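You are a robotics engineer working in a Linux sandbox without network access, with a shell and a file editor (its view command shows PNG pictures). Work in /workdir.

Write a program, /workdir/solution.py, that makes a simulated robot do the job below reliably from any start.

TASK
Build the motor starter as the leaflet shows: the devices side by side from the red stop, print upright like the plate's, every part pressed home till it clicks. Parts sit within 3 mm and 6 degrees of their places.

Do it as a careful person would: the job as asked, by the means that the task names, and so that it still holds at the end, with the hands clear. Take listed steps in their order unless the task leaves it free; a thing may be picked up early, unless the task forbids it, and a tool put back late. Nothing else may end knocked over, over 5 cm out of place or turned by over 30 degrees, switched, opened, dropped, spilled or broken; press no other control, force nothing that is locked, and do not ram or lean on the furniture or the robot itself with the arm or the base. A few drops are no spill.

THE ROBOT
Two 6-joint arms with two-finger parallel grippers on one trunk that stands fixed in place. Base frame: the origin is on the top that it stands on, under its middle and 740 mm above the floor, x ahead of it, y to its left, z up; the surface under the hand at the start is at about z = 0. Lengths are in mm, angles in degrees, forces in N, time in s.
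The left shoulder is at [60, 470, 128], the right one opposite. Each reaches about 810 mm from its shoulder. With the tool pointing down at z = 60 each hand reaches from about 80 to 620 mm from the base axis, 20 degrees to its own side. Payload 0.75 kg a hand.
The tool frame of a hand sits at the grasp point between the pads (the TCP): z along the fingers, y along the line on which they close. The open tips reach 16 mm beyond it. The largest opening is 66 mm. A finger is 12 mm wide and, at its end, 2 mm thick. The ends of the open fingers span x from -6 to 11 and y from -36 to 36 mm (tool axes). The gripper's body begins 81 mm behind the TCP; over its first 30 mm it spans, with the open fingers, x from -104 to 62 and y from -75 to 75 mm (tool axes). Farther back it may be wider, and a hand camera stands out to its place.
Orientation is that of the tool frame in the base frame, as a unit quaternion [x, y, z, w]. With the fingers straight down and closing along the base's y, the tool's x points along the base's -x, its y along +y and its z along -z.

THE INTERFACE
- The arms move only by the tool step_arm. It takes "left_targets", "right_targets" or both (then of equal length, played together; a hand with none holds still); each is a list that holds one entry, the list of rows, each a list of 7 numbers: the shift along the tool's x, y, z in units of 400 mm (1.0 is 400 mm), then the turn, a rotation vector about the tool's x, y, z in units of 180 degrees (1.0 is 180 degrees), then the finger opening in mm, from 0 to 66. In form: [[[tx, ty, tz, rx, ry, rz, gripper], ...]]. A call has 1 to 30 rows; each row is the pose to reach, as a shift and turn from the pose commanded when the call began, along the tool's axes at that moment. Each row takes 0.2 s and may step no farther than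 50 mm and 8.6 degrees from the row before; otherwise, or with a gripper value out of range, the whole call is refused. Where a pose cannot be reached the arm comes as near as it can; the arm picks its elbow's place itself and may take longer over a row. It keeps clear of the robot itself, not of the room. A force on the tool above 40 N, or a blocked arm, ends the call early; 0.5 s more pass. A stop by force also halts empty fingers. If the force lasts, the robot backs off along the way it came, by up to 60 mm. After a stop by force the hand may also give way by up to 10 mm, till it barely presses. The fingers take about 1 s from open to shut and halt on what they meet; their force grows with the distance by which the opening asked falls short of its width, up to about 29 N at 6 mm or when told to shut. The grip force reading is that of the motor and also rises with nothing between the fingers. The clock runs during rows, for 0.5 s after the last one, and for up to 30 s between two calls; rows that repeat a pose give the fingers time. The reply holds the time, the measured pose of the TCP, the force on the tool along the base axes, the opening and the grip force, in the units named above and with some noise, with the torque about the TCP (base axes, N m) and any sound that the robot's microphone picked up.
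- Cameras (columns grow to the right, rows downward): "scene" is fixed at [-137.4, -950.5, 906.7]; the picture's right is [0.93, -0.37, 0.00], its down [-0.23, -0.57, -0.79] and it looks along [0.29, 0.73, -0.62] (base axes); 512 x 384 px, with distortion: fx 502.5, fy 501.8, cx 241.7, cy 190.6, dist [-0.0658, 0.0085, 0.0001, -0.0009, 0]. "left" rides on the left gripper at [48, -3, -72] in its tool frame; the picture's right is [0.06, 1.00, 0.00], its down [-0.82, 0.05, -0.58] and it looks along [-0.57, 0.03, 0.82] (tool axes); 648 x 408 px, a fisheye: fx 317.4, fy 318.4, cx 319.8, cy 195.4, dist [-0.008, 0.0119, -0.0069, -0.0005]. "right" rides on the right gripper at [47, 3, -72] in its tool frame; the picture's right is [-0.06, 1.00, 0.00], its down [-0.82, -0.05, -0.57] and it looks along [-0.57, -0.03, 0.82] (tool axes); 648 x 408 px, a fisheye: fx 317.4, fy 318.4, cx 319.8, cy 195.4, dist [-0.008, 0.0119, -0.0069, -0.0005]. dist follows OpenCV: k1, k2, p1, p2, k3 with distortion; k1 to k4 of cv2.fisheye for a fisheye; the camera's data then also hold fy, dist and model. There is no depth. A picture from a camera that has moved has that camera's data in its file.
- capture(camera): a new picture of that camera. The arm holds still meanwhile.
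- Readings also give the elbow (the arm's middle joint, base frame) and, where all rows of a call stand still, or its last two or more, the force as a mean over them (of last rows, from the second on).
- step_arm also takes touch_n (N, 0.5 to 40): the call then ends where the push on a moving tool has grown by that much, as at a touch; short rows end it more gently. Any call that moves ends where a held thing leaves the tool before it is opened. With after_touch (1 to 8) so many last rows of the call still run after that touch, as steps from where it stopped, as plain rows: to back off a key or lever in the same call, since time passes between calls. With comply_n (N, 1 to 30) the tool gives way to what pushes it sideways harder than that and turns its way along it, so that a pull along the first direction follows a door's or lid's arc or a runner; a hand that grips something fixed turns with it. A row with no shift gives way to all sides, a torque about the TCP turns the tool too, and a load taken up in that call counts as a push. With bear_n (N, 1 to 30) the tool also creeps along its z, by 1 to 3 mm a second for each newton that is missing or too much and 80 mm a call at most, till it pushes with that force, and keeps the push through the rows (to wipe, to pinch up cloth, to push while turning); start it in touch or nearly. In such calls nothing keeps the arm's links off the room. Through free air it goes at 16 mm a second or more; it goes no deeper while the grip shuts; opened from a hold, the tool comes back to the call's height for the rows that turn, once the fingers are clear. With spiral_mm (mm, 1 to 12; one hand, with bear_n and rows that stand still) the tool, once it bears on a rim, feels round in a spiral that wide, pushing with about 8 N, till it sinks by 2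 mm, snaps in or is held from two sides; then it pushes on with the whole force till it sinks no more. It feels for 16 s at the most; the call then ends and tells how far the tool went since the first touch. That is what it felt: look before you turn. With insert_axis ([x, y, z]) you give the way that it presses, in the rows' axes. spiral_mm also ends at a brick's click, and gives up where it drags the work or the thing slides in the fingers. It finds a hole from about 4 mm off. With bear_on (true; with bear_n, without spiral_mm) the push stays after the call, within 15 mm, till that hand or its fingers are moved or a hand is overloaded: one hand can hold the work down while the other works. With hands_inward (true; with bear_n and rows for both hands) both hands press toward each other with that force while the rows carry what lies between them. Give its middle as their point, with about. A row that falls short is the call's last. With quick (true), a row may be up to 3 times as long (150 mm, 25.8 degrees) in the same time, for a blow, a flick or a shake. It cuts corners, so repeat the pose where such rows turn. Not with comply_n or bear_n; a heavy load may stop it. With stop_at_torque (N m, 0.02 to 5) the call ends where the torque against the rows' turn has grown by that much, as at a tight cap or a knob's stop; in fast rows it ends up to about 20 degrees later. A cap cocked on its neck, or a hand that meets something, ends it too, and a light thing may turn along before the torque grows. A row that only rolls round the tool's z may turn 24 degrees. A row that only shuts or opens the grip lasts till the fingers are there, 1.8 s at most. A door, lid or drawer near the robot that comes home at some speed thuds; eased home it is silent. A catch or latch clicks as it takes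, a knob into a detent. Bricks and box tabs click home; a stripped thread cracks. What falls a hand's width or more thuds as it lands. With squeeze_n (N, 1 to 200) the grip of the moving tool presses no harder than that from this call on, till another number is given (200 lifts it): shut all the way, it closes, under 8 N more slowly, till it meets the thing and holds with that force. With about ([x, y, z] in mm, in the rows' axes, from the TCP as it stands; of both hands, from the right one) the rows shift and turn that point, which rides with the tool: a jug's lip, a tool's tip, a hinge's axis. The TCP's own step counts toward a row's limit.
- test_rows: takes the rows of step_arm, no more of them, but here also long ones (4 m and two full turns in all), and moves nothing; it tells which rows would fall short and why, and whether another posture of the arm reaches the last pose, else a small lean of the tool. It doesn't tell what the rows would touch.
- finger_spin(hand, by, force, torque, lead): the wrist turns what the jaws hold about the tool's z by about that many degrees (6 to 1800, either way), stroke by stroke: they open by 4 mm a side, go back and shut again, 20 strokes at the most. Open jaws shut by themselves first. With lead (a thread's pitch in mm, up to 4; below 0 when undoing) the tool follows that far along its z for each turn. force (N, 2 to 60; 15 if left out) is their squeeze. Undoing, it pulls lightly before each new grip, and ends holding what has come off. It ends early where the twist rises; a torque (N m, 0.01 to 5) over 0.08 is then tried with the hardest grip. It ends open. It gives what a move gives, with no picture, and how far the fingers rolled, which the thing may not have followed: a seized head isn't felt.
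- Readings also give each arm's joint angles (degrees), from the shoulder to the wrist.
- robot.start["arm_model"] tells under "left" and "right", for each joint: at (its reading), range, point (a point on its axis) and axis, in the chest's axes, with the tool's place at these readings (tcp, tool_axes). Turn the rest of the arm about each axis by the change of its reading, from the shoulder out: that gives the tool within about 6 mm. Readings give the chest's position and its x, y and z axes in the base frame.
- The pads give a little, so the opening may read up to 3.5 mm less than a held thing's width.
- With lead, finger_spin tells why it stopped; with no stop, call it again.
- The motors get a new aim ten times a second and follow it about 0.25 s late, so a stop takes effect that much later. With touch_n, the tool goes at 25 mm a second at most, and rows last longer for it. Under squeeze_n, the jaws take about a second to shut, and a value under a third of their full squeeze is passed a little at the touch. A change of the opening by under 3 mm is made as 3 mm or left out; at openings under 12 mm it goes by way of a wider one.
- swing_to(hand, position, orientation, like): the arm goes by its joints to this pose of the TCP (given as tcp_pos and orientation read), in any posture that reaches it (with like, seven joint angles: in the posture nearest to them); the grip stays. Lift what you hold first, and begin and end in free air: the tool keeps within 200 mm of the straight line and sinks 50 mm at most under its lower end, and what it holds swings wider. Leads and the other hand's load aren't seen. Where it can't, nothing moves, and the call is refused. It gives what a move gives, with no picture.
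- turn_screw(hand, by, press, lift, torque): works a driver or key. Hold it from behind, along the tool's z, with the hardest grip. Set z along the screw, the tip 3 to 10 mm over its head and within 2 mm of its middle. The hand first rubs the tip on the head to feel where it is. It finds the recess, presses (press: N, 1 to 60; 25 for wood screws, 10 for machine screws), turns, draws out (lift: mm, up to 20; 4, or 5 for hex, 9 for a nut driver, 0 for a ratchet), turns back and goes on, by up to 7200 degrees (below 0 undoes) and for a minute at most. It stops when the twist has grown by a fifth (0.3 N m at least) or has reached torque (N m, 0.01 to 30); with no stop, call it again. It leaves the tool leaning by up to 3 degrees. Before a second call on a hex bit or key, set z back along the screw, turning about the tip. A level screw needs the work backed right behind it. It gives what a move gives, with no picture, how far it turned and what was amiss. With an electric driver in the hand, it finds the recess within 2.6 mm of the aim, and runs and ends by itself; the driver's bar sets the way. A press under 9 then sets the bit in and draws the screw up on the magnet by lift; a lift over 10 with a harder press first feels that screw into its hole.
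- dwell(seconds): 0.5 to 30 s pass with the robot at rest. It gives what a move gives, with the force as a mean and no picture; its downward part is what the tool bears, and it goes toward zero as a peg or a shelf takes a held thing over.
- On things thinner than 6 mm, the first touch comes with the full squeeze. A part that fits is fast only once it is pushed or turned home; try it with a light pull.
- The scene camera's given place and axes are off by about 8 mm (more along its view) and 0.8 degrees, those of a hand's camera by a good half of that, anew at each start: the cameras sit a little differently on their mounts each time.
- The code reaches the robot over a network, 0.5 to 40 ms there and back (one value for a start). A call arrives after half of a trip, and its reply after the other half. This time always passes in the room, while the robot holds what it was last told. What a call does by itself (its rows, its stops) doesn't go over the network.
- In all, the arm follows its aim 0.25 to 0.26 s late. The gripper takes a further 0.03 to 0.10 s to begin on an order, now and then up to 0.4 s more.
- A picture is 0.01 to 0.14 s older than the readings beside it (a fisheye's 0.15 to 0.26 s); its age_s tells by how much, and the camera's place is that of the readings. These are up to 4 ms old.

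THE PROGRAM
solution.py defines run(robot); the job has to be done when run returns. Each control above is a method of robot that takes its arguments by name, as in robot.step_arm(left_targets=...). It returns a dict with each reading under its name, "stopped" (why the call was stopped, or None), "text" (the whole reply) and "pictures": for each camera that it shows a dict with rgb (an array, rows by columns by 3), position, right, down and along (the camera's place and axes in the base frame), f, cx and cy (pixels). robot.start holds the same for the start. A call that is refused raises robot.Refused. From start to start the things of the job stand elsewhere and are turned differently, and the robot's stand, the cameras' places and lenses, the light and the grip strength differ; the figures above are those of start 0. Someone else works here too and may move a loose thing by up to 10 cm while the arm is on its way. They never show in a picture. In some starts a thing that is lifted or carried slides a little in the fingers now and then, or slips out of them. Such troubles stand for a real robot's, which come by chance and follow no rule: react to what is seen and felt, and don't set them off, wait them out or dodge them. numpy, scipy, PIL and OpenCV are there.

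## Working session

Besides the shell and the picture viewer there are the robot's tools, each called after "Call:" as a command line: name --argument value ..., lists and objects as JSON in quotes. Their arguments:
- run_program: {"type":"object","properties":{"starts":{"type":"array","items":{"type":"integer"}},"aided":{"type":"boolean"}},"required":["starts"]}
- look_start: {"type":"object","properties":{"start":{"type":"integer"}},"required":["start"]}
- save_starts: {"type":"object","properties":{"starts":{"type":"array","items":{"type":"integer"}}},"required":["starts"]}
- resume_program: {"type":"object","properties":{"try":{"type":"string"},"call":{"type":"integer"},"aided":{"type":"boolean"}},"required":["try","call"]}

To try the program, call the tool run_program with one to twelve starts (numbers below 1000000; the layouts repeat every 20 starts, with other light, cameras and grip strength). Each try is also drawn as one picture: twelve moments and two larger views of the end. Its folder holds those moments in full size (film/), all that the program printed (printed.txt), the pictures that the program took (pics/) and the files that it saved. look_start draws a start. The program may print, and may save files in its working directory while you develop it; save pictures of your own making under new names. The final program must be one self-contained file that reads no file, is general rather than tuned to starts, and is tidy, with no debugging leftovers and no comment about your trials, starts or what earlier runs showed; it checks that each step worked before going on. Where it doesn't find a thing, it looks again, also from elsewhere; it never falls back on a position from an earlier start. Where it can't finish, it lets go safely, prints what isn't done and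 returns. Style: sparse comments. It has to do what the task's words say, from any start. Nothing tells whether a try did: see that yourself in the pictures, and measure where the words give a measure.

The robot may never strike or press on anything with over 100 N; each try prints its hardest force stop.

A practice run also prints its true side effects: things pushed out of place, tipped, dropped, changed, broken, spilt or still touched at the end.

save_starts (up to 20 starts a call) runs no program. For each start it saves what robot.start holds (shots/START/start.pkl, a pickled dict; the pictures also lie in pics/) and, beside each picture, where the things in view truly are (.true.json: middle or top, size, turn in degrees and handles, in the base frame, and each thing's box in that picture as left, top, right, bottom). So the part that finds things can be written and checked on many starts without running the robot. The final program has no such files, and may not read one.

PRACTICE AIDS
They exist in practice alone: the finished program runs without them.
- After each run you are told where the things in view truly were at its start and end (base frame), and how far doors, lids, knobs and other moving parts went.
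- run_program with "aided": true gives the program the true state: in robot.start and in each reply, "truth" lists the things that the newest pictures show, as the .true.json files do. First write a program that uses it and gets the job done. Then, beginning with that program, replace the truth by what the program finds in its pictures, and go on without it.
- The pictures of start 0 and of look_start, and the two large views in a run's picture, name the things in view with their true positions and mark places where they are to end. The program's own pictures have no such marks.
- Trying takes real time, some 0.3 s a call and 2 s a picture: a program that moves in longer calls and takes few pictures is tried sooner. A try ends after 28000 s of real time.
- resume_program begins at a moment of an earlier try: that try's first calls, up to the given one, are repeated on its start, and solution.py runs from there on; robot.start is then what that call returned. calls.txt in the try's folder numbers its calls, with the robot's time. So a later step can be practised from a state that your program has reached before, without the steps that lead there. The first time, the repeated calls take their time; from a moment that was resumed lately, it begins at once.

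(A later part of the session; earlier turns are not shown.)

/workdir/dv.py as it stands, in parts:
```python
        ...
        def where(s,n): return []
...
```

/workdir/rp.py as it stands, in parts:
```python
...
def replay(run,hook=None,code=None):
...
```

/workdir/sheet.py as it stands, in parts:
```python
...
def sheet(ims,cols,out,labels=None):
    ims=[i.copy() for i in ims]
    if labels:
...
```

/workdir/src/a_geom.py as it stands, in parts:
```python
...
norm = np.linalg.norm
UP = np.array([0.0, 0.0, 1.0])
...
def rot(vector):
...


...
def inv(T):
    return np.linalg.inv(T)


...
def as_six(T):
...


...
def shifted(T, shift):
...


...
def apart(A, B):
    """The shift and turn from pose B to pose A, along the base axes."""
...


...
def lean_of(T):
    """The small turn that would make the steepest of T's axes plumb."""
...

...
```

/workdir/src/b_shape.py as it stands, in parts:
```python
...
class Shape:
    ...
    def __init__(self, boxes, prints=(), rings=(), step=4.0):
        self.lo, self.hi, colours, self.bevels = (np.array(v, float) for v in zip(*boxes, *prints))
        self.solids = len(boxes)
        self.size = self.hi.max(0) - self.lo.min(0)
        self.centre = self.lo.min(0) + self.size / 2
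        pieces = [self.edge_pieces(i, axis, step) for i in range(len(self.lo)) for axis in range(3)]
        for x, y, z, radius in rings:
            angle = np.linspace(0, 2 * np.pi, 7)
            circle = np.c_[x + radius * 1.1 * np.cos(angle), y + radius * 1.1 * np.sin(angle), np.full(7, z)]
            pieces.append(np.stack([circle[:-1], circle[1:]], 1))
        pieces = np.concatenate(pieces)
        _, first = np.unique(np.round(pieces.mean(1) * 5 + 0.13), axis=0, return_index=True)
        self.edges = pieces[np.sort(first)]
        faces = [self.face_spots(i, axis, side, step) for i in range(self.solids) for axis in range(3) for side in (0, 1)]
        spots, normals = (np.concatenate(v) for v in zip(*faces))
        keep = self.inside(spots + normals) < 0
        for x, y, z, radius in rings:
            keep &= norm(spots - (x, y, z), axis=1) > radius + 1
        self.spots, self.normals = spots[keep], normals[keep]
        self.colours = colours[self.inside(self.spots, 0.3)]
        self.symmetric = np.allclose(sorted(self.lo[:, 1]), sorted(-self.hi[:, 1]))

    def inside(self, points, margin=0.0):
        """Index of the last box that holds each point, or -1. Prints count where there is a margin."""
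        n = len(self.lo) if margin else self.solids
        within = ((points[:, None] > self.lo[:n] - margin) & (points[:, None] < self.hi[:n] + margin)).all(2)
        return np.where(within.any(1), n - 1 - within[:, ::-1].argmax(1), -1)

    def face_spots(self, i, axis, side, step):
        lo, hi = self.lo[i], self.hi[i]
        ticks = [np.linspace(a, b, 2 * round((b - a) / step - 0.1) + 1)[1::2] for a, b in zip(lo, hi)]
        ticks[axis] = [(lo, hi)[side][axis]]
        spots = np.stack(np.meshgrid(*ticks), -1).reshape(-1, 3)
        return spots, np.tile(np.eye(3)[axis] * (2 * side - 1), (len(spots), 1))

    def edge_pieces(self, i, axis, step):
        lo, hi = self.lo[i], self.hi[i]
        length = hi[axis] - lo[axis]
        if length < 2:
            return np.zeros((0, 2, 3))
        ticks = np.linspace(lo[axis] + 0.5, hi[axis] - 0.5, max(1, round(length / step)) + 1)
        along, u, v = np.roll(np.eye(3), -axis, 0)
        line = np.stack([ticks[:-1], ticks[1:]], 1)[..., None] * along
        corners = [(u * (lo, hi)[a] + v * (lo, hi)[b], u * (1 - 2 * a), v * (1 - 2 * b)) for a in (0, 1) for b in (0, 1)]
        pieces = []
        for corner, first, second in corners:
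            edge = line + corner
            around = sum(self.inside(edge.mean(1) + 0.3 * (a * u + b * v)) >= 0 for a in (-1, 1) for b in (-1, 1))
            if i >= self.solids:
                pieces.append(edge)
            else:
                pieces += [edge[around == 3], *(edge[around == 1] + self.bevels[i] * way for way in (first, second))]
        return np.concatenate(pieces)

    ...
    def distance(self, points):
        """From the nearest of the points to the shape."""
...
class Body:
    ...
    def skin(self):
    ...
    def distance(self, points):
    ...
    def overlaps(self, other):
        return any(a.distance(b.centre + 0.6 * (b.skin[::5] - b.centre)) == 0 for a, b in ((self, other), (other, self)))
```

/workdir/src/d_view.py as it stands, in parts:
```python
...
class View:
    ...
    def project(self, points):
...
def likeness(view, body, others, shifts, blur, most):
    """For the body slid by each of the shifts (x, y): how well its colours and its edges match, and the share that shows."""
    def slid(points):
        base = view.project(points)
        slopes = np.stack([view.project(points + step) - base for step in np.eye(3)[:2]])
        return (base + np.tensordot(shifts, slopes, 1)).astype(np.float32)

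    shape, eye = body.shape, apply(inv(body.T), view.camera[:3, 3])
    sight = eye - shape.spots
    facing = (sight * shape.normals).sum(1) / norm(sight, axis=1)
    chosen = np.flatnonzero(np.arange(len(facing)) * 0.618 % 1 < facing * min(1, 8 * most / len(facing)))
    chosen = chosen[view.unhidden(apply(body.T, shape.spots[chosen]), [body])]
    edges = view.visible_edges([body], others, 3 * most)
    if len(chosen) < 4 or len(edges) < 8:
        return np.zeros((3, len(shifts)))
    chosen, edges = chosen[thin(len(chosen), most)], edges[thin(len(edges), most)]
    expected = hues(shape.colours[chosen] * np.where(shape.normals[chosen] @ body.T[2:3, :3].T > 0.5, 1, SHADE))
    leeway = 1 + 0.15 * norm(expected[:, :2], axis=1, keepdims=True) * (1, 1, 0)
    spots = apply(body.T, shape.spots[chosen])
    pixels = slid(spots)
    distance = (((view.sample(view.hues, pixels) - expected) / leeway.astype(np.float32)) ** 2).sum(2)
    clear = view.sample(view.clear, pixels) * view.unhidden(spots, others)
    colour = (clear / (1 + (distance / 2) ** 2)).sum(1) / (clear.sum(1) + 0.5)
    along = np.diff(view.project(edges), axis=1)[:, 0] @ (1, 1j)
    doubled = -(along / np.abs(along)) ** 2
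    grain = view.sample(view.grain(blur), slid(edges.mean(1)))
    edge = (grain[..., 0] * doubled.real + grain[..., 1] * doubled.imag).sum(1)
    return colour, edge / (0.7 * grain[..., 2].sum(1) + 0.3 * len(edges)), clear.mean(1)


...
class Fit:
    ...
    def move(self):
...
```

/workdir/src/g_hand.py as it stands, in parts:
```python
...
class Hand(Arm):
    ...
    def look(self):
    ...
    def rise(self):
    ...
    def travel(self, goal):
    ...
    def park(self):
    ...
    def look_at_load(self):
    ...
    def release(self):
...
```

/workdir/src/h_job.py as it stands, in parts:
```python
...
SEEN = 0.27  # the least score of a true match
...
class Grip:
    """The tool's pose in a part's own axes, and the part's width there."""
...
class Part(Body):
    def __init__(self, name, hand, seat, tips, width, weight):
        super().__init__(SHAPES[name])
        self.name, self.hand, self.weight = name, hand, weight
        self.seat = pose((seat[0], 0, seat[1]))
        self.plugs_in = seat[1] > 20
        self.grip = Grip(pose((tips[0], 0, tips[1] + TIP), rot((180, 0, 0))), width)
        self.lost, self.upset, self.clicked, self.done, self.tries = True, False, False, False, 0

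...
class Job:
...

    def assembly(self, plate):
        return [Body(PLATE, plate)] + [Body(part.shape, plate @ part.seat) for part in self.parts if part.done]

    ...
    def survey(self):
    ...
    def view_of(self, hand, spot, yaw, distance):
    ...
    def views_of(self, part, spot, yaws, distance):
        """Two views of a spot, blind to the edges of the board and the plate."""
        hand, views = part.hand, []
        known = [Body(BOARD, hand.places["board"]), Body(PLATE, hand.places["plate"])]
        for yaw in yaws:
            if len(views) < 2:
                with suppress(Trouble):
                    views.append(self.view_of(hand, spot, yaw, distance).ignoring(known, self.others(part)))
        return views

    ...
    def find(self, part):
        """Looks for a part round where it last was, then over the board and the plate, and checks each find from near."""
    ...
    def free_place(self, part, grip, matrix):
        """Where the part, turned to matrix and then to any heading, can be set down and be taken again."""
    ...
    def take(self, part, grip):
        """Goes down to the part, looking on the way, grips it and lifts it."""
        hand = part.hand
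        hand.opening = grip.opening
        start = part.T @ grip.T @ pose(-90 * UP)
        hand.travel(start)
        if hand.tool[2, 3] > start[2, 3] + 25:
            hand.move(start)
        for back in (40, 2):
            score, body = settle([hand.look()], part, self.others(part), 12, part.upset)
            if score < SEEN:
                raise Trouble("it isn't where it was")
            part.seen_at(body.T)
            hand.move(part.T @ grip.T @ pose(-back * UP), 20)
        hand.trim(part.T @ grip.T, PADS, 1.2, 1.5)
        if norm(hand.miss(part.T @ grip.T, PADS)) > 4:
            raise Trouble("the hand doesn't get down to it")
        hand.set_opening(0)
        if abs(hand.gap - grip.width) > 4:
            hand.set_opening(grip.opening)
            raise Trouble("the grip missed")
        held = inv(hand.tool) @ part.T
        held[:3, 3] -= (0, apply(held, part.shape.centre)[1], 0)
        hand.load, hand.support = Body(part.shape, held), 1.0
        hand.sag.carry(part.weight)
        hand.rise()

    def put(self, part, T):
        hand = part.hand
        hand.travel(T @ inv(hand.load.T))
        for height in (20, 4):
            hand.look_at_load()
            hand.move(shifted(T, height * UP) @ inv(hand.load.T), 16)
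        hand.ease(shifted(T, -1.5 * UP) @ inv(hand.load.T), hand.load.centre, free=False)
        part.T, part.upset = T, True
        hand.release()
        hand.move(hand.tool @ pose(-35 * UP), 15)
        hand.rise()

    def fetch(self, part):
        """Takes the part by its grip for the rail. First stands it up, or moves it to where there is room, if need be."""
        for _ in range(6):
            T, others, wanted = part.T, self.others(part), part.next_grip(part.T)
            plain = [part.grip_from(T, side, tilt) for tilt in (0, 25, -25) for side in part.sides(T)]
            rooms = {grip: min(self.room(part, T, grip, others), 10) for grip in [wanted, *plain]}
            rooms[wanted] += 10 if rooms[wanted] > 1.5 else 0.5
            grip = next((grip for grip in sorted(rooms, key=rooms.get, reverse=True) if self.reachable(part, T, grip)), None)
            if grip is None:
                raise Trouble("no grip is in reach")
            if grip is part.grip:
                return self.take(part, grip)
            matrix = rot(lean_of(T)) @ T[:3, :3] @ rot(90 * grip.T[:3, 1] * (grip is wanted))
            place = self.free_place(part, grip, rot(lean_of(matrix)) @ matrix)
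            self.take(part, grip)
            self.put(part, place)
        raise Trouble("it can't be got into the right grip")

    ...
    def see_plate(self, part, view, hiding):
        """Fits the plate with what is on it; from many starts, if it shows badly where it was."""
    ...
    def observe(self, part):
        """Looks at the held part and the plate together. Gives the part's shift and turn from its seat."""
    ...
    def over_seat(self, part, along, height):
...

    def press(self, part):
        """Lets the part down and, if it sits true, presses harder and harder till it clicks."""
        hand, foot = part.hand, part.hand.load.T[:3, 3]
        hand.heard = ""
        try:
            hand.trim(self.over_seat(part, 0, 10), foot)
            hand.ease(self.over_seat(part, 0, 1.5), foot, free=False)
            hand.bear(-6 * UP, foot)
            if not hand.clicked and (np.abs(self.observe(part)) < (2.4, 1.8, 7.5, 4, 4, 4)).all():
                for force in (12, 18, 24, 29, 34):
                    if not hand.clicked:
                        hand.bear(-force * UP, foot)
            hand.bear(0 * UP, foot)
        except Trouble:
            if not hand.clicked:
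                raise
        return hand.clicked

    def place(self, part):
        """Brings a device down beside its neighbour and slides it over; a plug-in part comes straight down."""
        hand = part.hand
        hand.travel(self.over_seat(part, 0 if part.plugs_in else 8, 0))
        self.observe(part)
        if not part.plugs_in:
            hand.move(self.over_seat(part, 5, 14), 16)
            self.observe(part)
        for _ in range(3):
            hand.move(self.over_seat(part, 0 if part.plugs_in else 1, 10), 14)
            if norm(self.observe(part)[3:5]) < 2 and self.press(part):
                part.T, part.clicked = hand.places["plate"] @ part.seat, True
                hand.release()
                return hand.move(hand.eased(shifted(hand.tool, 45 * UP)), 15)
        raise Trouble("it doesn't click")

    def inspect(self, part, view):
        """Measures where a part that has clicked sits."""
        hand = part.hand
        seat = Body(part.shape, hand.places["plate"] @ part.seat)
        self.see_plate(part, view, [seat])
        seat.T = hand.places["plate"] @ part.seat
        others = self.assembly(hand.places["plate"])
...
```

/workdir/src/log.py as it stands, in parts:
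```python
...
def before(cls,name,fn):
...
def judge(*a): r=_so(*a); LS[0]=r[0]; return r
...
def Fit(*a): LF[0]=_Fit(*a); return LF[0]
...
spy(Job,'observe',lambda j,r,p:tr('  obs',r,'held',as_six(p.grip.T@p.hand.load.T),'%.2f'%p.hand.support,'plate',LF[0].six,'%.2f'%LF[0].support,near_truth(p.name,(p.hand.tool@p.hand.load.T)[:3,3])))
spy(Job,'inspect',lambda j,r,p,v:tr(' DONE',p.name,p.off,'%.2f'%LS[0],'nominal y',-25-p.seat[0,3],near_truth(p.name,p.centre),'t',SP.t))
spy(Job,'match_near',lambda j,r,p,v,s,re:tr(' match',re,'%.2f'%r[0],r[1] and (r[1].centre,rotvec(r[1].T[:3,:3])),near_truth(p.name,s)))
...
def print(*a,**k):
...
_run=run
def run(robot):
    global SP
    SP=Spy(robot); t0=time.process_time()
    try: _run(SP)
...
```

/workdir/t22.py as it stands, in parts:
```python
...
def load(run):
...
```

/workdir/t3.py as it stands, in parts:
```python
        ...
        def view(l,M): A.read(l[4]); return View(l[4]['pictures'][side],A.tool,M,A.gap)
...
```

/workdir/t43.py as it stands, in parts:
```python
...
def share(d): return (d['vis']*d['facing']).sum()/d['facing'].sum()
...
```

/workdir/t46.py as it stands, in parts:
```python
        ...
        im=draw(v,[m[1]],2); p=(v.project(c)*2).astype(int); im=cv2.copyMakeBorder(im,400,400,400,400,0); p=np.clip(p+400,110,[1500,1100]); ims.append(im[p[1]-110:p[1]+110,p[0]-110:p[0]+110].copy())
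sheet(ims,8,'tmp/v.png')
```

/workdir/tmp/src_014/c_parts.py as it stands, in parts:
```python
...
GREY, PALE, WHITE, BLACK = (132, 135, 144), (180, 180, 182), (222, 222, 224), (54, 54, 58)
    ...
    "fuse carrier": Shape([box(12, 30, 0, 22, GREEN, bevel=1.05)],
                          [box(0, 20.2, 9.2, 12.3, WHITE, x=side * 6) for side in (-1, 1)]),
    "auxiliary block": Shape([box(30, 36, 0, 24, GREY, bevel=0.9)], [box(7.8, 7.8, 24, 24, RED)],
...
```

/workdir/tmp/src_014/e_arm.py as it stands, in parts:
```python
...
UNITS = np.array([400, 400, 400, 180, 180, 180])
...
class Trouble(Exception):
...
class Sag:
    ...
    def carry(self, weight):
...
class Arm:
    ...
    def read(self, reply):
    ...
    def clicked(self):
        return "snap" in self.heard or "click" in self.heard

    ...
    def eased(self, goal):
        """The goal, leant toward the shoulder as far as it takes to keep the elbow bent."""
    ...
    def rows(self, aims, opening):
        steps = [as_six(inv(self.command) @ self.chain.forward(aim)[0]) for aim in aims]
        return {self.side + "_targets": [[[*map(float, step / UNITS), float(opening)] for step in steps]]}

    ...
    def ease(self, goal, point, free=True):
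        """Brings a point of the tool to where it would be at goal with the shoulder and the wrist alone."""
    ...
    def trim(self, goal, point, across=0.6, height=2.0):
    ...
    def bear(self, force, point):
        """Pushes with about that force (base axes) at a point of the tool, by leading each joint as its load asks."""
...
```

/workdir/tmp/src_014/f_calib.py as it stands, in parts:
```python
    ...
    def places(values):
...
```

```bash
cd /workdir; sed -n '263,$p' runs/014_start8/trace.txt | grep -v "test left" | cut -c1-230 | head -50; grep -B8 -A6 pop runs/011_start3/trace.txt | cut -c1-200 | head -40
```

```text
621 PRINT auxiliary block: no free place to set it down
621 FIND auxiliary block [344.4 292.2  20. ]
624  match 100 0.87 (array([345.4, 292.5,  23.1]), array([-136.2,  116.1,    0.3])) ([343.0, 287.0, 20.0], 97.0, 0)
626  match 0 0.90 (array([346.4, 292.1,  23.1]), array([-135.7,  116.9,   -0.1])) ([343.0, 287.0, 20.0], 97.0, 0)
626  seen auxiliary block 0.90 [346.4 292.1  23.1] [-136.4  117.5   -0. ] ([343.0, 287.0, 20.0], 97.0, 0)
629 TAKE auxiliary block [  0.    8.6   4.8  39.  -39.   83.7]
632  seen auxiliary block 0.83 [345.6 292.   22.5] [ 136.2 -117.6    0. ] ([343.0, 287.0, 20.0], 97.0, 0)
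634  seen auxiliary block 0.68 [347.5 292.3  21.8] [-137.   116.7   -0. ] ([343.0, 287.0, 20.0], 97.0, 0)
638 PUT auxiliary block [342.6 304.   26.   89.8   6.7   6.7]
651 TAKE auxiliary block [   0.     7.2   20.6  104.1 -104.1   37.9]
654  seen auxiliary block 0.58 [343.3 292.2  26.8] [89.8  6.7  6.7] ([341.0, 286.0, 26.0], -173.0, 90)
656  seen auxiliary block 0.46 [343.8 293.1  26.6] [89.9  6.   6. ] ([341.0, 286.0, 26.0], -173.0, 90)
659 PUT auxiliary block [344.4 292.2   8.    0.    0.  -81.5]
670 TAKE auxiliary block std
672  seen auxiliary block 0.66 [344.3 292.6  21.9] [  0.    0.  -81.2] ([341.0, 287.0, 20.0], 97.0, 180)
674  seen auxiliary block 0.68 [344.2 293.4  20.8] [  0.   -0.  -81.2] ([341.0, 287.0, 20.0], 97.0, 180)
680   obs [-1.3 -1.5 34.   0.2 -0.1  0. ] held [ 1.3  0.4 -1.3  0.7 -1.4  0.2] 0.49 plate [ 0.7  0.9  1.8 -0.1 -0.2  0.2] 0.45 ([269.0, 2.0, 124.0], 90.0, 179)
682   obs [-1.1  0.1  9.4  0.1  0.4 -0.1] held [ 1.2  0.5 -1.2  0.9 -1.1  0.3] 0.49 plate [-0.  -0.1 -0.2  0.  -0.2  0. ] 0.48 ([270.0, 2.0, 99.0], 90.0, 179)
688    bear 6.0 [276.9   6.6  79.3] [ 0.7 -1.1  6.8]
689   obs [-0.4  0.  -0.1 -0.1  1.1  0. ] held [ 1.1  0.4 -1.4  0.7 -0.8  0.5] 0.46 plate [-0.3  0.2  0.2 -0.  -0.1  0. ] 0.43 ([270.0, 1.0, 90.0], 90.0, 179)
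690    bear 12.0 [277.    6.6  79.1] [-1.5  2.7 12.2]
691    bear 18.0 [276.8   6.8  78.4] [-2.   3.5 18.6]
692    bear 24.0 [276.8   6.8  78.4] [ 0.5 -0.3 26.2]
693    bear 29.0 [276.8   6.8  78.3] [ 2.3 -3.7 33.9]
694    bear 34.0 [276.9   6.8  78.1] [ 0.3  0.6 35.5]
695    bear -0.0 [276.8   6.8  78.6] [ 3.3 -7.   2.9]
697   obs [ 1.  -0.1  8.3  0.4 -1.3 -0.1] held [ 1.6  0.5 -0.6  1.  -2.3  0.4] 0.48 plate [ 0.2 -0.1 -1.   0.  -0.2 -0. ] 0.44 ([270.0, 0.0, 97.0], 90.0, 179)
701    bear 6.0 [276.4   6.4  79.1] [-1.8  4.5  4.6]
702   obs [-0.3 -0.4 -0.3 -0.1 -0.2  0.2] held [ 1.4  0.4 -1.   0.8 -1.9  0.6] 0.45 plate [-0.2 -0.   0.8 -0.  -0.1 -0. ] 0.43 ([270.0, 1.0, 90.0], 90.0, 180)
703    bear 12.0 [276.5   6.2  79. ] [ 0.6 -1.5 15.2]
704    bear 18.0 [276.4   6.1  78.9] [ 1.4 -3.7 19.9]
705    bear 24.0 [276.4   6.   78.8] [ 1.8 -3.9 27.8]
706    bear 29.0 [276.5   6.   78.7] [-2.3  5.  28.8]
707    bear 34.0 [276.4   6.1  78.6] [-2.3  5.  32.9]
708    bear -0.0 [276.5   6.4  79.4] [-1.7  4.4 -1.3]
710   obs [ 0.6 -1.4  8.9  0.1 -0.1 -0.1] held [ 1.5  0.6 -0.7  1.1 -2.1  0.5] 0.47 plate [ 0.   0.1  0.4  0.  -0.1  0. ] 0.46 ([269.0, 0.0, 99.0], 90.0, 180)
714    bear 6.0 [276.8   6.3  79.2] [-3.1  6.9  2.2]
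715   obs [-0.2 -0.1 -0.2 -0.2  1.8  0.1] held [ 1.1  0.4 -1.   0.8 -1.4  0.6] 0.43 plate [-0.2  0.  -0.4  0.  -0.1 -0. ] 0.45 ([270.0, 1.0, 90.0], 90.0, 179)
716    bear 12.0 [276.8   6.2  79.1] [-1.9  4.7 12.1]
717    bear 18.0 [276.6   6.5  78.5] [ 0.6 -0.9 19.5]
718    bear 24.0 [276.8   6.4  78.4] [-2.5  4.9 24.7]
719    bear 29.0 [276.8   6.4  78.4] [ 1.2 -2.8 33.9]
720    bear 34.0 [276.9   6.3  77.2] [-2.3  4.5 32.5]
721    bear -0.0 [276.9   6.5  79. ] [-2.5  5.8 -1.5]
721 PRINT auxiliary block: it doesn't click
724   obs [ 0.5  0.1 35.3  0.2 -2.2 -0.2] held [ 1.7  0.5  0.6  1.3 -3.8  0.5] 0.48 plate [ 0.6 -0.1  0.9 -0.   0.  -0.2] 0.06 ([271.0, 0.0, 125.0], 90.0, 178)
726   obs [ 0.4 -0.8 11.6  0.4 -0.1 -0.3] held [ 1.7  0.6  0.7  1.5 -3.8  0.4] 0.48 plate [-0.9  0.   0.3 -0.  -0.1 -0.1] 0.47 ([269.0, 0.0, 102.0], 90.0, 180)
732    bear 6.0 [277.6   5.3  82. ] [-3.9  9.1  3.3]
733   obs [1.1 1.1 2.8 0.3 1.  0. ] held [ 1.7  0.6  0.8  1.4 -3.6  0.5] 0.49 plate [-0.1 -0.4 -0.1 -0.  -0.1  0.1] 0.47 ([271.0, 0.0, 93.0], 90.0, 179)
734    bear 12.0 [277.4   5.4  81.7] [-1.9  3.6 13. ]
347    bear 6.0 [279.3 -23.   18.3] [-2.1  2.1  6.2]
348   obs [ 1.8  0.3  5.1  0.5 -0.4 -0.1] held [ 8.  -0.1 -8.7 -0.1 -9.5  0.1] 0.64 plate [-0.7  0.3 -1.5  0.  -0.   0. ] 0.45 ([270.0, -30.0, 50.0], -90.0, 1)
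349    bear -0.0 [279.2 -23.   18.4] [ 3.2 -9.5  0.8]
351   obs [ 0.7 -0.8 11.   0.1 -0.4 -0.1] held [ 8.3 -0.1 -8.7 -0.1 -9.7  0.1] 0.64 plate [ 0.4 -0.4  1.1 -0.1  0.   0. ] 0.45 ([269.0, -29.0, 57.0], -90.0, 1)
357    bear 6.0 [278.3 -23.   18.4] [-2.1  3.7  4.5]
358   obs [ 1.8 -0.4  4.4  0.4 -0.8 -0.1] held [  9.1  -0.1  -8.6  -0.  -10.6   0.2] 0.64 plate [-0.5 -0.1 -0.3  0.1  0.  -0.1] 0.45 ([270.0, -30.0, 50.0], -90.0, 1)
359    bear -0.0 [278.3 -22.9  18.5] [ 1.7 -5.1 -0.2]
361   obs [ 1.  -1.5  8.1 -0.1 -0.7 -0.1] held [ 10.3  -0.   -8.4   0.  -11.7   0.1] 0.62 plate [ 0.7  0.1 -0.5  0.   0.  -0. ] 0.43 ([269.0, -29.0, 53.0], -90.0, 1)
362    >> pop None
367    bear 6.0 [277.7 -22.2  20. ] [-2.   0.8  4.9]
368   obs [ 1.5 -1.   5.7  1.1 -1.6 -0. ] held [ 11.5   0.1  -8.2   0.2 -12.8   0.1] 0.63 plate [-0.7 -0.   0.9  0.2 -0.1 -0.1] 0.44 ([268.0, -29.0, 52.0], -90.0, 2)
369    bear -0.0 [277.1 -22.2  22.4] [-3.6  5.5 -5.1]
371   obs [-0.  -3.  11.6 -0.  -1.   0.1] held [ 12.5   0.1  -8.    0.1 -13.8   0.2] 0.63 plate [ 1.9  0.4  1.5  0.1  0.2 -0. ] 0.45 ([267.0, -28.0, 59.0], -90.0, 1)
373    >> pop None
374    >> snap None
377    bear 6.0 [276.4 -21.1  20.7] [ 0.8 -8.3  8.6]
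378    bear -0.0 [276.1 -21.3  20.7] [  3.6 -17.6   2.7]
381 PRINT timer: it doesn't show in its place
383  DONE timer [ 0.6 -1.3  0.9  0.6  1.3 -0.5] 0.23 nominal y -31.0 ([263.0, -29.0, 50.0], -91.0, 7) t 648.7
384 TAKE relay socket std
--
450   obs [-0.  13.6 84.4  3.6 -6.9  1.3] held [ 4.6 -0.1 -0.4 -0.8 -7.9  1.6] 0.55 plate [ 1.6 -0.   0.1  0.1 -0.6 -0.1] 0.41 ([281.0, -38.0, 116.0], -91.0, 9)
452   obs [-0.5 -2.1 14.1  1.3 27.5 -1.5] held [ -5.5   0.3 -10.4  -0.1  20.6   0.4] 0.29 plate [-3.  -0.1  0.1  0.   0.4 -0. ] 0.34 ([265.0, -49.0, 60.0], -92.0, 49)
454   obs [12.9 -4.8 22.7  0.4 -2.  -0.5] held [-4.3 -0.3 -7.3  0.3 20.6  0.2] 0.34 plate [ 1.  -0.  -0.2  0.5 -0.1 -0. ] 0.33 ([264.0, -45.0, 67.0], -92.0, 20)
456   obs [13.  -4.9 25.5  0.7 -2.3 -0.3] held [-3.  -0.4 -3.6  0.5 20.6  0.3] 0.34 plate [-0.6  0.  -0.4 -0.1  0.2  0. ] 0.33 ([264.0, -45.0, 66.0], -92.0, 19)
458   obs [12.  -5.2 27.7  0.8 -0.5 -0.1] held [-2.6 -0.4  0.5  0.7 22.7  0.4] 0.39 plate [-0.7  0.2  0.2  0.   0.4 -0.1] 0.36 ([263.0, -45.0, 64.0], -92.0, 20)
464    bear 6.0 [276.4 -36.4  17.7] [-3.  -8.7  8.4]
465   obs [ 4.8 -0.9  6.1  6.4  9.9 -0.4] held [-2.9  0.4  3.3  1.1 25.   0.1] 0.41 plate [-0.6 -0.3  0.4 -0.   0.5 -0.4] 0.31 ([265.0, -42.0, 41.0], -90.0, 29)
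466    bear -0.0 [276.2 -36.3  18. ] [-3.8 -7.5 -1.3]
467    >> pop None
468   obs [ 0.8 -5.  15.9  1.5 13.9 -3.2] held [-8.2  0.2  8.4  0.5 38.7 -0.2] 0.55 plate [-0.3  0.2  0.1 -0.1 -0.1  0.1] 0.29 ([263.0, -40.0, 48.0], -95.0, 18)
470   obs [ 3.8  7.9 42.6  1.9  0.8 -0.4] held [-9.4  0.3  9.9  0.6 41.9 -0.4] 0.50 plate [-0.3  0.1  1.1 -0.3 -0.2  0.2] 0.33 ([276.0, -40.0, 76.0], -92.0, 2)
470 PRINT relay socket: it doesn't click
474   obs [-0.9 13.9 73.6 -0.1 -7.3  1.7] held [-5.8  0.4  7.   1.4 32.1 -0. ] 0.45 plate [-1.4 -0.3 -0.1  0.2 -0.5 -0. ] 0.38 ([282.0, -30.0, 106.0], -90.0, 5)
476   obs [24.6 12.  26.8 -0.5 -2.1  1.1] held [ -3.3   0.5 -10.3   0.3  33.2  -0.7] 0.33 plate [-2.9  0.1 -0.5 -0.2  0.2 -0.2] 0.35 ([280.0, -45.0, 74.0], -91.0, 32)
478 PRINT relay socket: the plate doesn't show
```

```bash
cd /workdir; cat > t47.py <<'E'
from rp import *; import dv,cv2
ims=[]
def hook(G,r):
    J=G['Job']; ins=J.inspect
    def inspect(self,part,view):
        ins(self,part,view)
        c=view.project(G['apply'](part.T,part.shape.centre+(0,0,part.shape.size[2]/2-3))).astype(int)
        im=cv2.copyMakeBorder(view.rgb[...,::-1],200,200,200,200,0); c=c+200; k=110 if part.shape.size[1]>52 else 70
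        ims.append(cv2.resize(im[c[1]-k:c[1]+k,c[0]-k:c[0]+k],(380,380),interpolation=cv2.INTER_CUBIC))
    J.inspect=inspect
replay('014_start7',hook)
dv.sheet(ims,5,'tmp/v.png')
E
python3 t47.py
```

```text
(no output)
```

View /workdir/tmp/v.png

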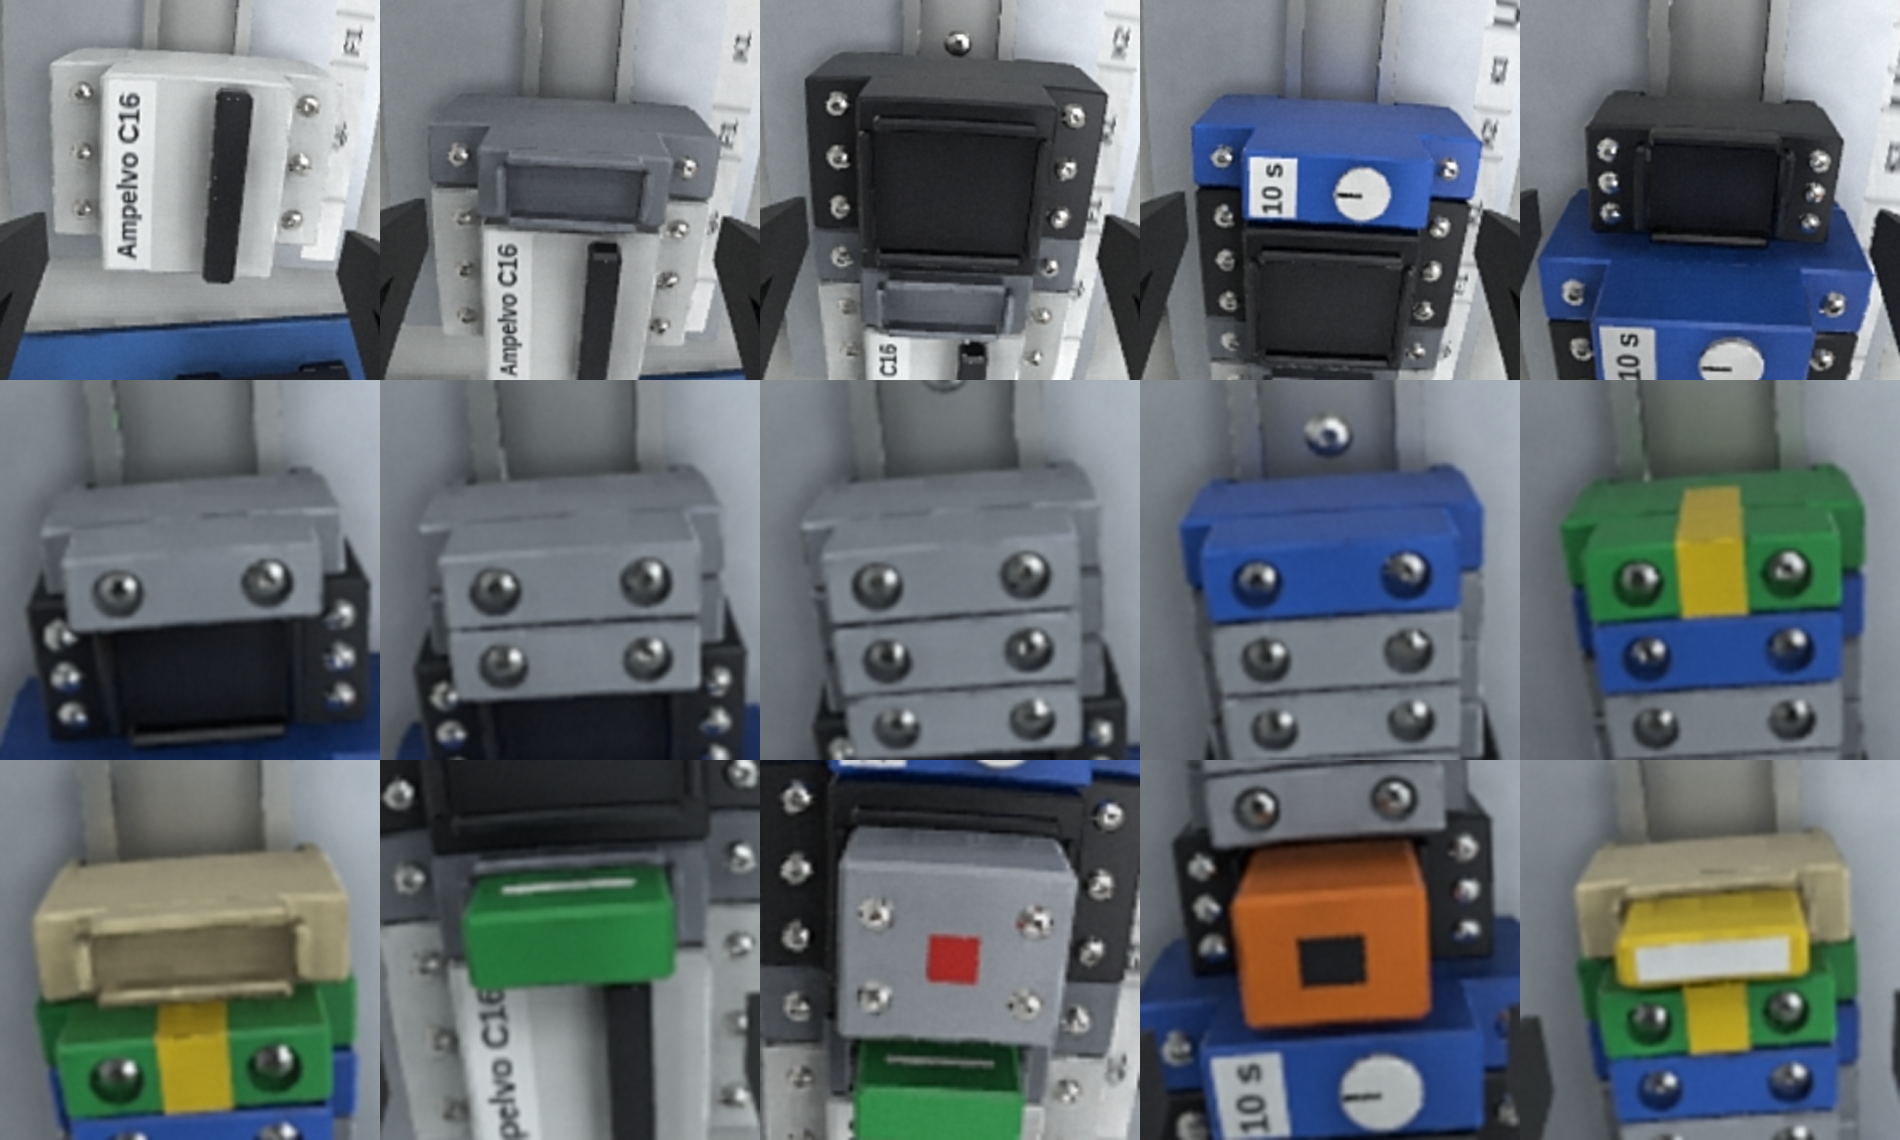

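```bash
cd /workdir; python3 - <<'E'
def sub(f,a,b):
    s=open(f).read(); assert s.count(a)==1,(f,a,s.count(a)); open(f,'w').write(s.replace(a,b))
sub('src/b_shape.py','''        return any(a.distance(b.centre + 0.6 * (b.skin[::5] - b.centre)) == 0 for a, b in ((self, other), (other, self)))''',
'''        small, large = sorted((self, other), key=lambda body: body.shape.size.prod())
        return large.distance(small.centre + 0.6 * (small.skin[::3] - small.centre)) == 0''')
sub('src/d_view.py','''    colour = (clear / (1 + (distance / 2) ** 2)).sum(1) / (clear.sum(1) + 0.5)
''','''    weights = (expected[:, None] == expected).all(2).sum(1) ** -0.4
    colour = (clear / (1 + (distance / 2) ** 2)) @ weights / (clear @ weights + 0.1)
''')
sub('src/e_arm.py','''        return {self.side + "_targets": [[[*map(float, step / UNITS)''','''        for before, step in zip(steps, steps[1:]):
            if before[3:] @ step[3:] < -90 ** 2:  # past half a turn
                step[3:] *= 1 - 360 / norm(step[3:])
        return {self.side + "_targets": [[[*map(float, step / UNITS)''')
sub('src/e_arm.py','''        return "snap" in self.heard or "click" in self.heard''','''        return max(self.heard.rfind("snap"), self.heard.rfind("click")) > self.heard.rfind("pop")''')
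J='src/h_job.py'
sub(J,'''looking on the way, grips it and lifts it."""''','''looking on the way, and grips it."""''')
sub(J,'''        hand.sag.carry(part.weight)
        hand.rise()
''','''        hand.sag.carry(part.weight)
''')
sub(J,'''            hand.look_at_load()
            hand.move(shifted(T, height''','''            with suppress(Trouble):
                hand.look_at_load()
            hand.move(shifted(T, height''')
sub(J,'''    def fetch(self, part):''','''    def set_aside(self, part):
        hand = part.hand
        T = hand.tool @ hand.load.T
        self.put(part, self.free_place(part, Grip(inv(hand.load.T), hand.gap), rot(lean_of(T)) @ T[:3, :3]))

    def fetch(self, part):''')
s=open(J).read()
a=s.index('    def press(self'); b=s.index('def run(robot)')
s=s[:a]+'''    def press(self, part):
        """If the part sits true, presses harder and harder till it clicks."""
        hand, foot = part.hand, part.hand.load.T[:3, 3]
        try:
            hand.bear(-6 * UP, foot)
            if not hand.clicked and (np.abs(self.observe(part)) < (2.4, 1.8, 7.5, 4, 4, 4)).all():
                for force in (12, 18, 24, 29, 34):
                    if not hand.clicked:
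                        hand.bear(-force * UP, foot)
            hand.bear(0 * UP, foot)
        except Trouble:
            if not hand.clicked:
                raise
        return hand.clicked

    def bring_home(self, part):
        """Brings a device down beside its neighbour and slides it over; a plug-in part comes straight down."""
        hand = part.hand
        if norm(apart(hand.tool, self.over_seat(part, 0, 2))[:3]) < 7 and self.press(part):
            return
        aside = 0 if part.plugs_in or any(other.done for other in self.parts[self.parts.index(part):]) else 1
        hand.travel(self.over_seat(part, 8 * aside, 0))
        self.observe(part)
        if not part.plugs_in:
            hand.move(self.over_seat(part, 5 * aside, 14), 16)
            self.observe(part)
        for _ in range(3):
            hand.move(self.over_seat(part, aside, 10), 14)
            if norm(self.observe(part)[3:5]) < 2:
                hand.trim(self.over_seat(part, 0, 10), hand.load.T[:3, 3])
                hand.ease(self.over_seat(part, 0, 1.5), hand.load.T[:3, 3], free=False)
                if self.press(part):
                    return
        raise Trouble("it doesn't click")

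    def place(self, part):
        hand = part.hand
        hand.heard = ""
        self.bring_home(part)
        part.T, part.checks = hand.places["plate"] @ part.seat, 2
        hand.release()
        hand.move(hand.eased(shifted(hand.tool, 45 * UP)), 15)

    def inspect(self, part, view):
        """Measures where a part that has clicked sits."""
        hand = part.hand
        part.checks -= 1
        seat = Body(part.shape, hand.places["plate"] @ part.seat)
        self.see_plate(part, view, [seat])
        seat.T = hand.places["plate"] @ part.seat
        others = self.assembly(hand.places["plate"])
        fitted = Body(part.shape, Fit(view, [seat], others, seat.T, (2, 2, 1, 1.5, 1.5, 1.5), (8, 5, 3)).move @ seat.T)
        off = as_six(inv(seat.T) @ fitted.T)
        if judge([view], [fitted], others)[0] < 0.5 * SEEN or norm(off[:3]) > 3 or norm(off[3:]) > 6:
            raise Trouble("it doesn't show in its place")
        part.done = True

    def back_off(self, part):
        hand = part.hand
        if hand.load and hand.gap < 4:
            part.T, hand.load = hand.tool @ hand.load.T, None
            hand.sag.carry(0)
        part.lost = not hand.load
        hand.rise()

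    def mount(self, part):
        hand = part.hand
        hand.ceiling = 14 + max(86, *(body.skin[:, 2].max() for body in self.others(part)))
        for part.tries in range(8):
            try:
                if part.tries:
                    self.back_off(part)
                if part.checks:
                    return self.inspect(part, self.view_of(hand, part.centre, 55 + 15 * part.checks, 150))
                if hand.load and part.tries % 2 == 0:
                    self.set_aside(part)
                if not hand.load:
                    if part.lost:
                        self.find(part)
                    self.fetch(part)
                self.place(part)
                return self.inspect(part, hand.look())
            except self.troubles as trouble:
                print(f"{part.name}: {trouble}")
        raise Trouble(f"the {part.name} can't be fitted")

    def build(self):
        self.survey()
        hand = self.parts[0].hand
        for _ in range(2 * len(self.parts)):
            part = self.next_part()
            if part is None:
                return
            if part.hand is not hand:
                hand.park()
            hand = part.hand
            self.mount(part)
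            if "pop" in hand.heard:  # something has come off
                for other in self.parts:
                    if other.done and 0 < norm(other.seat[:3, 3] - part.seat[:3, 3]) < 66:
                        other.done, other.checks = False, 2
            hand.heard = ""

    def clear_away(self, hand):
        """Sets down whatever the hand still holds and takes it out of the way."""
        if hand.load:
            self.back_off(self.next_part())
        if hand.load:
            self.set_aside(self.next_part())
        hand.park()


'''+s[b:]
s=s.replace('''        self.lost, self.upset, self.clicked, self.done, self.tries = True, False, False, False, 0''','''        self.lost, self.upset, self.done = True, False, False
        self.tries, self.checks = 0, 0  # checks: how many more looks may confirm a click''')
s=s.replace('''    def assembly(self, plate):''','''    def next_part(self):
        return next((part for part in self.parts if not part.done), None)

    def assembly(self, plate):''')
open(J,'w').write(s)
sub('src/log.py',"p.name,p.off,","p.name,LF[0].six,")
E
python3 t46.py
```

```text
12 fuse holder      up 0.16 fallen 0.62 tilt  77 true  79 [-0.82 -0.51  1.91] 2.7
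12 relay socket     up 0.20 fallen 0.37 tilt 179 true 180 [-0.72  0.42 -0.21] 1.8
12 auxiliary block  up 0.41 fallen 0.59 tilt 161 true 180 [ 3.42  2.62 -2.43] 1.5
12 grey terminal    up 0.17 fallen 0.47 tilt  90 true  90 [-4.17  2.37  0.21] 1.5
12 earth terminal   up 0.36 fallen 0.53 tilt 176 true 173 [-0.21  3.77 -2.06] 1.7
12 end stop         up 0.13 fallen 0.57 tilt  88 true 104 [-0.97  3.78 -0.58] 1.5
12 fuse carrier     up 0.44 fallen 0.70 tilt  89 true  90 [0.26 1.86 0.37] 1.3
12 relay            up 0.54 fallen 0.65 tilt   1 true  72 [-2.69  2.88 -1.16] 1.2
12 marker           up 0.16 fallen 0.30 tilt  90 true  90 [-3.36  2.04 -0.41] 1.1
14 fuse holder      up 0.41 fallen 0.26 tilt   0 true   0 [-2.46  0.15 -0.27] 1.7
14 timer            up 0.11 fallen 0.73 tilt  90 true  90 [-0.04 -1.32  0.96] 3.7
14 auxiliary block  up 0.43 fallen 0.48 tilt   0 true   0 [-0.27 -2.22  0.78] 1.8
14 grey terminal    up 0.11 fallen 0.34 tilt  89 true  90 [-0.19  2.64 -4.33] 1.8
14 earth terminal   up 0.14 fallen 0.74 tilt  89 true  90 [-0.16 -1.11  0.69] 1.9
14 end stop         up 0.15 fallen 0.51 tilt  85 true  79 [0.95 0.68 1.04] 1.8
14 fuse carrier     up 0.49 fallen 0.54 tilt   0 true   0 [ 1.51  2.41 -0.  ] 1.1
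14 relay            up 0.75 fallen 0.72 tilt   0 true   0 [1.29 0.61 0.8 ] 1.4
15 fuse holder      up 0.21 fallen 0.24 tilt   0 true  52 [ 28.57  -4.13 -17.34] 1.8
15 timer            up 0.10 fallen 0.17 tilt  90 true  51 [-9.52  3.41  5.67] 2.7
15 relay socket     up 0.45 fallen 0.36 tilt   0 true   0 [-1.38  0.56 -0.15] 2.1
15 auxiliary block  up 0.23 fallen 0.29 tilt   0 true   0 [-1.78  0.35  0.72] 1.6
15 earth terminal   up 0.74 fallen 0.31 tilt   0 true   0 [1.84 0.69 2.05] 1.7
15 end stop         up 0.14 fallen 0.60 tilt  89 true  90 [ 3.09 -1.17  0.79] 1.3
15 fuse carrier     up 0.25 fallen 0.40 tilt  89 true  90 [-2.06 -0.06  0.04] 0.5
```

```bash
cd /workdir; cat > t48.py <<'E'
from t43 import *
import collections
W=collections.defaultdict(list)
for r in R:
    if r['kind']!='true': continue
    for d in r['d']:
        if not d or share(d)<0.5: continue
        w=d['vis']*d['facing']; c=1/(1+((d['diff']**2).sum(1)/2)**2); key=d['col']@(1,1000,1e6)
        for k in set(key):
            m=key==k
            if w[m].sum()>1: W[r['name'],tuple(d['col'][m][0])].append((w*c)[m].sum()/w[m].sum())
for k,v in W.items(): print(k[0],np.array(k[1]),np.percentile(v,[0,20,50,100]))
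E
python3 t48.py
```

```text
circuit breaker [180. 180. 182.] [0.84 0.88 0.91 0.94]
circuit breaker [54. 54. 58.] [0.46 0.52 0.83 0.93]
circuit breaker [222. 222. 224.] [0.96 0.97 0.98 1.  ]
fuse holder [132. 135. 144.] [0.79 0.83 0.86 0.91]
contactor [54. 54. 58.] [0.48 0.56 0.79 0.94]
timer [ 50.  84. 165.] [0.89 0.92 0.95 0.96]
timer [222. 222. 224.] [0.51 0.62 0.76 0.91]
relay socket [54. 54. 58.] [0.48 0.51 0.6  0.75]
auxiliary block [132. 135. 144.] [0.88 0.89 0.94 0.95]
auxiliary block [180.  52.  46.] [0.38 0.38 0.39 0.41]
grey terminal [132. 135. 144.] [0.95 0.96 0.97 0.99]
blue terminal [ 50.  84. 165.] [0.63 0.67 0.71 0.89]
earth terminal [198. 172.  62.] [0.76 0.86 0.87 0.97]
earth terminal [ 54. 132.  74.] [0.7  0.73 0.81 0.86]
end stop [168. 154. 122.] [0.78 0.8  0.87 0.93]
fuse carrier [ 54. 132.  74.] [0.68 0.73 0.8  0.95]
fuse carrier [222. 222. 224.] [0.07 0.08 0.09 0.12]
relay [205. 109.  52.] [0.72 0.74 0.83 0.89]
relay [54. 54. 58.] [0.26 0.3  0.32 0.34]
marker [198. 172.  62.] [0.46 0.49 0.53 0.71]
marker [222. 222. 224.] [0.78 0.83 0.88 0.97]
```

```bash
cd /workdir; python3 - <<'E'
def sub(f,a,b):
    s=open(f).read(); assert s.count(a)==1,(f,a,s.count(a)); open(f,'w').write(s.replace(a,b))
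B='src/b_shape.py'
sub(B,'''        faces = [self.face_spots(i, axis, side, step) for i in range(self.solids) for axis in range(3) for side in (0, 1)]
        spots, normals = (np.concatenate(v) for v in zip(*faces))
        keep = self.inside(spots + normals) < 0
        for x, y, z, radius in rings:
            keep &= norm(spots - (x, y, z), axis=1) > radius + 1
        self.spots, self.normals = spots[keep], normals[keep]
        self.colours = colours[self.inside(self.spots, 0.3)]
''','''        faces = [self.face_spots(i, axis, side, step) for i in range(len(self.lo)) for axis in range(3) for side in (0, 1)]
        spots, normals, owners = (np.concatenate(v) for v in zip(*faces))
        keep = ~self.inside(spots + normals)
        for x, y, z, radius in rings:
            keep &= norm(spots - (x, y, z), axis=1) > radius + 1
        for i in range(self.solids, len(self.lo)):
            keep &= (owners >= i) | ((spots < self.lo[i] - 1) | (spots > self.hi[i] + 1)).any(1)
        self.spots, self.normals, self.colours = spots[keep], normals[keep], colours[owners[keep]]
        self.patches = (self.colours[:, None] == np.unique(colours, axis=0)).all(2)
''')
sub(B,'''    def inside(self, points, margin=0.0):
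        """Index of the last box that holds each point, or -1. Prints count where there is a margin."""
        n = len(self.lo) if margin else self.solids
        within = ((points[:, None] > self.lo[:n] - margin) & (points[:, None] < self.hi[:n] + margin)).all(2)
        return np.where(within.any(1), n - 1 - within[:, ::-1].argmax(1), -1)
''','''    def inside(self, points):
        return ((points[:, None] > self.lo[:self.solids]) & (points[:, None] < self.hi[:self.solids])).all(2).any(1)
''')
sub(B,"(len(spots), 1))\n","(len(spots), 1)), np.full(len(spots), i)\n")
sub(B,"self.inside(edge.mean(1) + 0.3 * (a * u + b * v)) >= 0 for","self.inside(edge.mean(1) + 0.3 * (a * u + b * v)) for")
sub('src/d_view.py','''    weights = (expected[:, None] == expected).all(2).sum(1) ** -0.4
    colour = (clear / (1 + (distance / 2) ** 2)) @ weights / (clear @ weights + 0.1)
''','''    alike, patches = clear / (1 + (distance / 2) ** 2), shape.patches[chosen]
    worst = ((alike @ patches + 0.5) / (clear @ patches + 0.5)).min(1)
    colour = alike.sum(1) / (clear.sum(1) + 0.5) * np.minimum(1, worst + 0.5)
''')
sub('src/c_parts.py',"12.3, WHITE, x=side * 6)","12.3, (150, 185, 160), x=side * 6)")
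E
sed -i 's/^for r in pickle.load(open(.tmp\/cand_up.pkl.,.rb.)):/for r in pickle.load(open("tmp\/cand_up.pkl","rb")):/' t42b.py
(python3 t42b.py | tail -1; python3 t48.py) > tmp/a.log & python3 t46.py; wait; cat tmp/a.log
```

```text
12 fuse holder      up 0.16 fallen 0.62 tilt  77 true  79 [-0.82 -0.51  1.91] 2.0
12 relay socket     up 0.20 fallen 0.39 tilt 179 true 180 [-0.72  0.42 -0.21] 1.5
12 auxiliary block  up 0.35 fallen 0.59 tilt 161 true 180 [ 3.42  2.62 -2.43] 1.4
12 grey terminal    up 0.16 fallen 0.48 tilt  90 true  90 [-4.17  2.37  0.21] 1.3
12 earth terminal   up 0.23 fallen 0.56 tilt 174 true 173 [ 0.6   3.35 -2.23] 1.3
12 end stop         up 0.13 fallen 0.58 tilt  88 true 104 [-0.97  3.78 -0.58] 1.3
12 fuse carrier     up 0.46 fallen 0.73 tilt  89 true  90 [0.25 1.85 0.41] 1.1
12 relay            up 0.33 fallen 0.60 tilt 178 true  72 [-2.46  2.89 -1.35] 1.0
12 marker           up 0.00 fallen 0.30 tilt  90 true  90 [-3.36  2.04 -0.41] 0.8
14 fuse holder      up 0.40 fallen 0.26 tilt   0 true   0 [-2.46  0.15 -0.27] 1.4
14 timer            up 0.10 fallen 0.77 tilt  90 true  90 [-0.04 -1.32  0.96] 2.8
14 auxiliary block  up 0.47 fallen 0.48 tilt   0 true   0 [ 0.67 -1.64  1.01] 1.4
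14 grey terminal    up 0.11 fallen 0.35 tilt  89 true  90 [-0.07  2.55 -4.14] 1.3
14 earth terminal   up 0.13 fallen 0.78 tilt  89 true  90 [-0.16 -1.1   0.69] 1.6
14 end stop         up 0.17 fallen 0.53 tilt  85 true  79 [0.95 0.68 1.04] 1.4
14 fuse carrier     up 0.51 fallen 0.55 tilt   0 true   0 [ 1.51  2.41 -0.  ] 1.0
14 relay            up 0.68 fallen 0.73 tilt   0 true   0 [1.3  0.6  0.78] 1.2
15 fuse holder      up 0.21 fallen 0.24 tilt   0 true  52 [ 28.57  -4.13 -17.34] 1.4
15 timer            up 0.06 fallen 0.15 tilt  90 true  51 [-9.14  3.48  5.38] 2.2
15 relay socket     up 0.45 fallen 0.36 tilt   0 true   0 [-1.38  0.56 -0.15] 1.7
15 auxiliary block  up 0.22 fallen 0.29 tilt 179 true   0 [-2.16  0.19  1.23] 1.4
15 earth terminal   up 0.71 fallen 0.32 tilt   0 true   0 [1.83 0.69 2.07] 1.6
15 end stop         up 0.14 fallen 0.61 tilt  89 true  90 [ 3.09 -1.17  0.79] 1.3
15 fuse carrier     up 0.22 fallen 0.49 tilt  89 true  90 [-2.05  0.47  0.44] 0.5
circuit breaker [180. 180. 182.] [0.84 0.88 0.91 0.94]
circuit breaker [54. 54. 58.] [0.46 0.52 0.83 0.93]
circuit breaker [222. 222. 224.] [0.96 0.97 0.98 1.  ]
fuse holder [132. 135. 144.] [0.79 0.83 0.86 0.91]
contactor [54. 54. 58.] [0.48 0.56 0.79 0.94]
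timer [ 50.  84. 165.] [0.89 0.92 0.95 0.96]
timer [222. 222. 224.] [0.51 0.62 0.76 0.91]
relay socket [54. 54. 58.] [0.48 0.51 0.6  0.75]
auxiliary block [132. 135. 144.] [0.88 0.89 0.94 0.95]
auxiliary block [180.  52.  46.] [0.38 0.38 0.39 0.41]
grey terminal [132. 135. 144.] [0.95 0.96 0.97 0.99]
blue terminal [ 50.  84. 165.] [0.63 0.67 0.71 0.89]
earth terminal [198. 172.  62.] [0.76 0.86 0.87 0.97]
earth terminal [ 54. 132.  74.] [0.7  0.73 0.81 0.86]
end stop [168. 154. 122.] [0.78 0.8  0.87 0.93]
fuse carrier [ 54. 132.  74.] [0.68 0.73 0.8  0.95]
fuse carrier [222. 222. 224.] [0.07 0.08 0.09 0.12]
relay [205. 109.  52.] [0.72 0.74 0.83 0.89]
relay [54. 54. 58.] [0.26 0.3  0.32 0.34]
marker [198. 172.  62.] [0.46 0.49 0.53 0.71]
marker [222. 222. 224.] [0.78 0.83 0.88 0.97]Traceback (most recent call last):
  File "/workdir/t42b.py", line 39, in <module>
    out.append(dict(s=r['s'],name=p.name,kind=k,k=r['k'],src='up',d=[detail(v,settle(v,b,o,3,(0,))[1],o) for v in V],T=T))
                                                                              ~~~~~~^^^^^^^^^^^^^^
  File "<string>", line 248, in settle
  File "<string>", line 186, in search
TypeError: 'View' object is not iterable
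```

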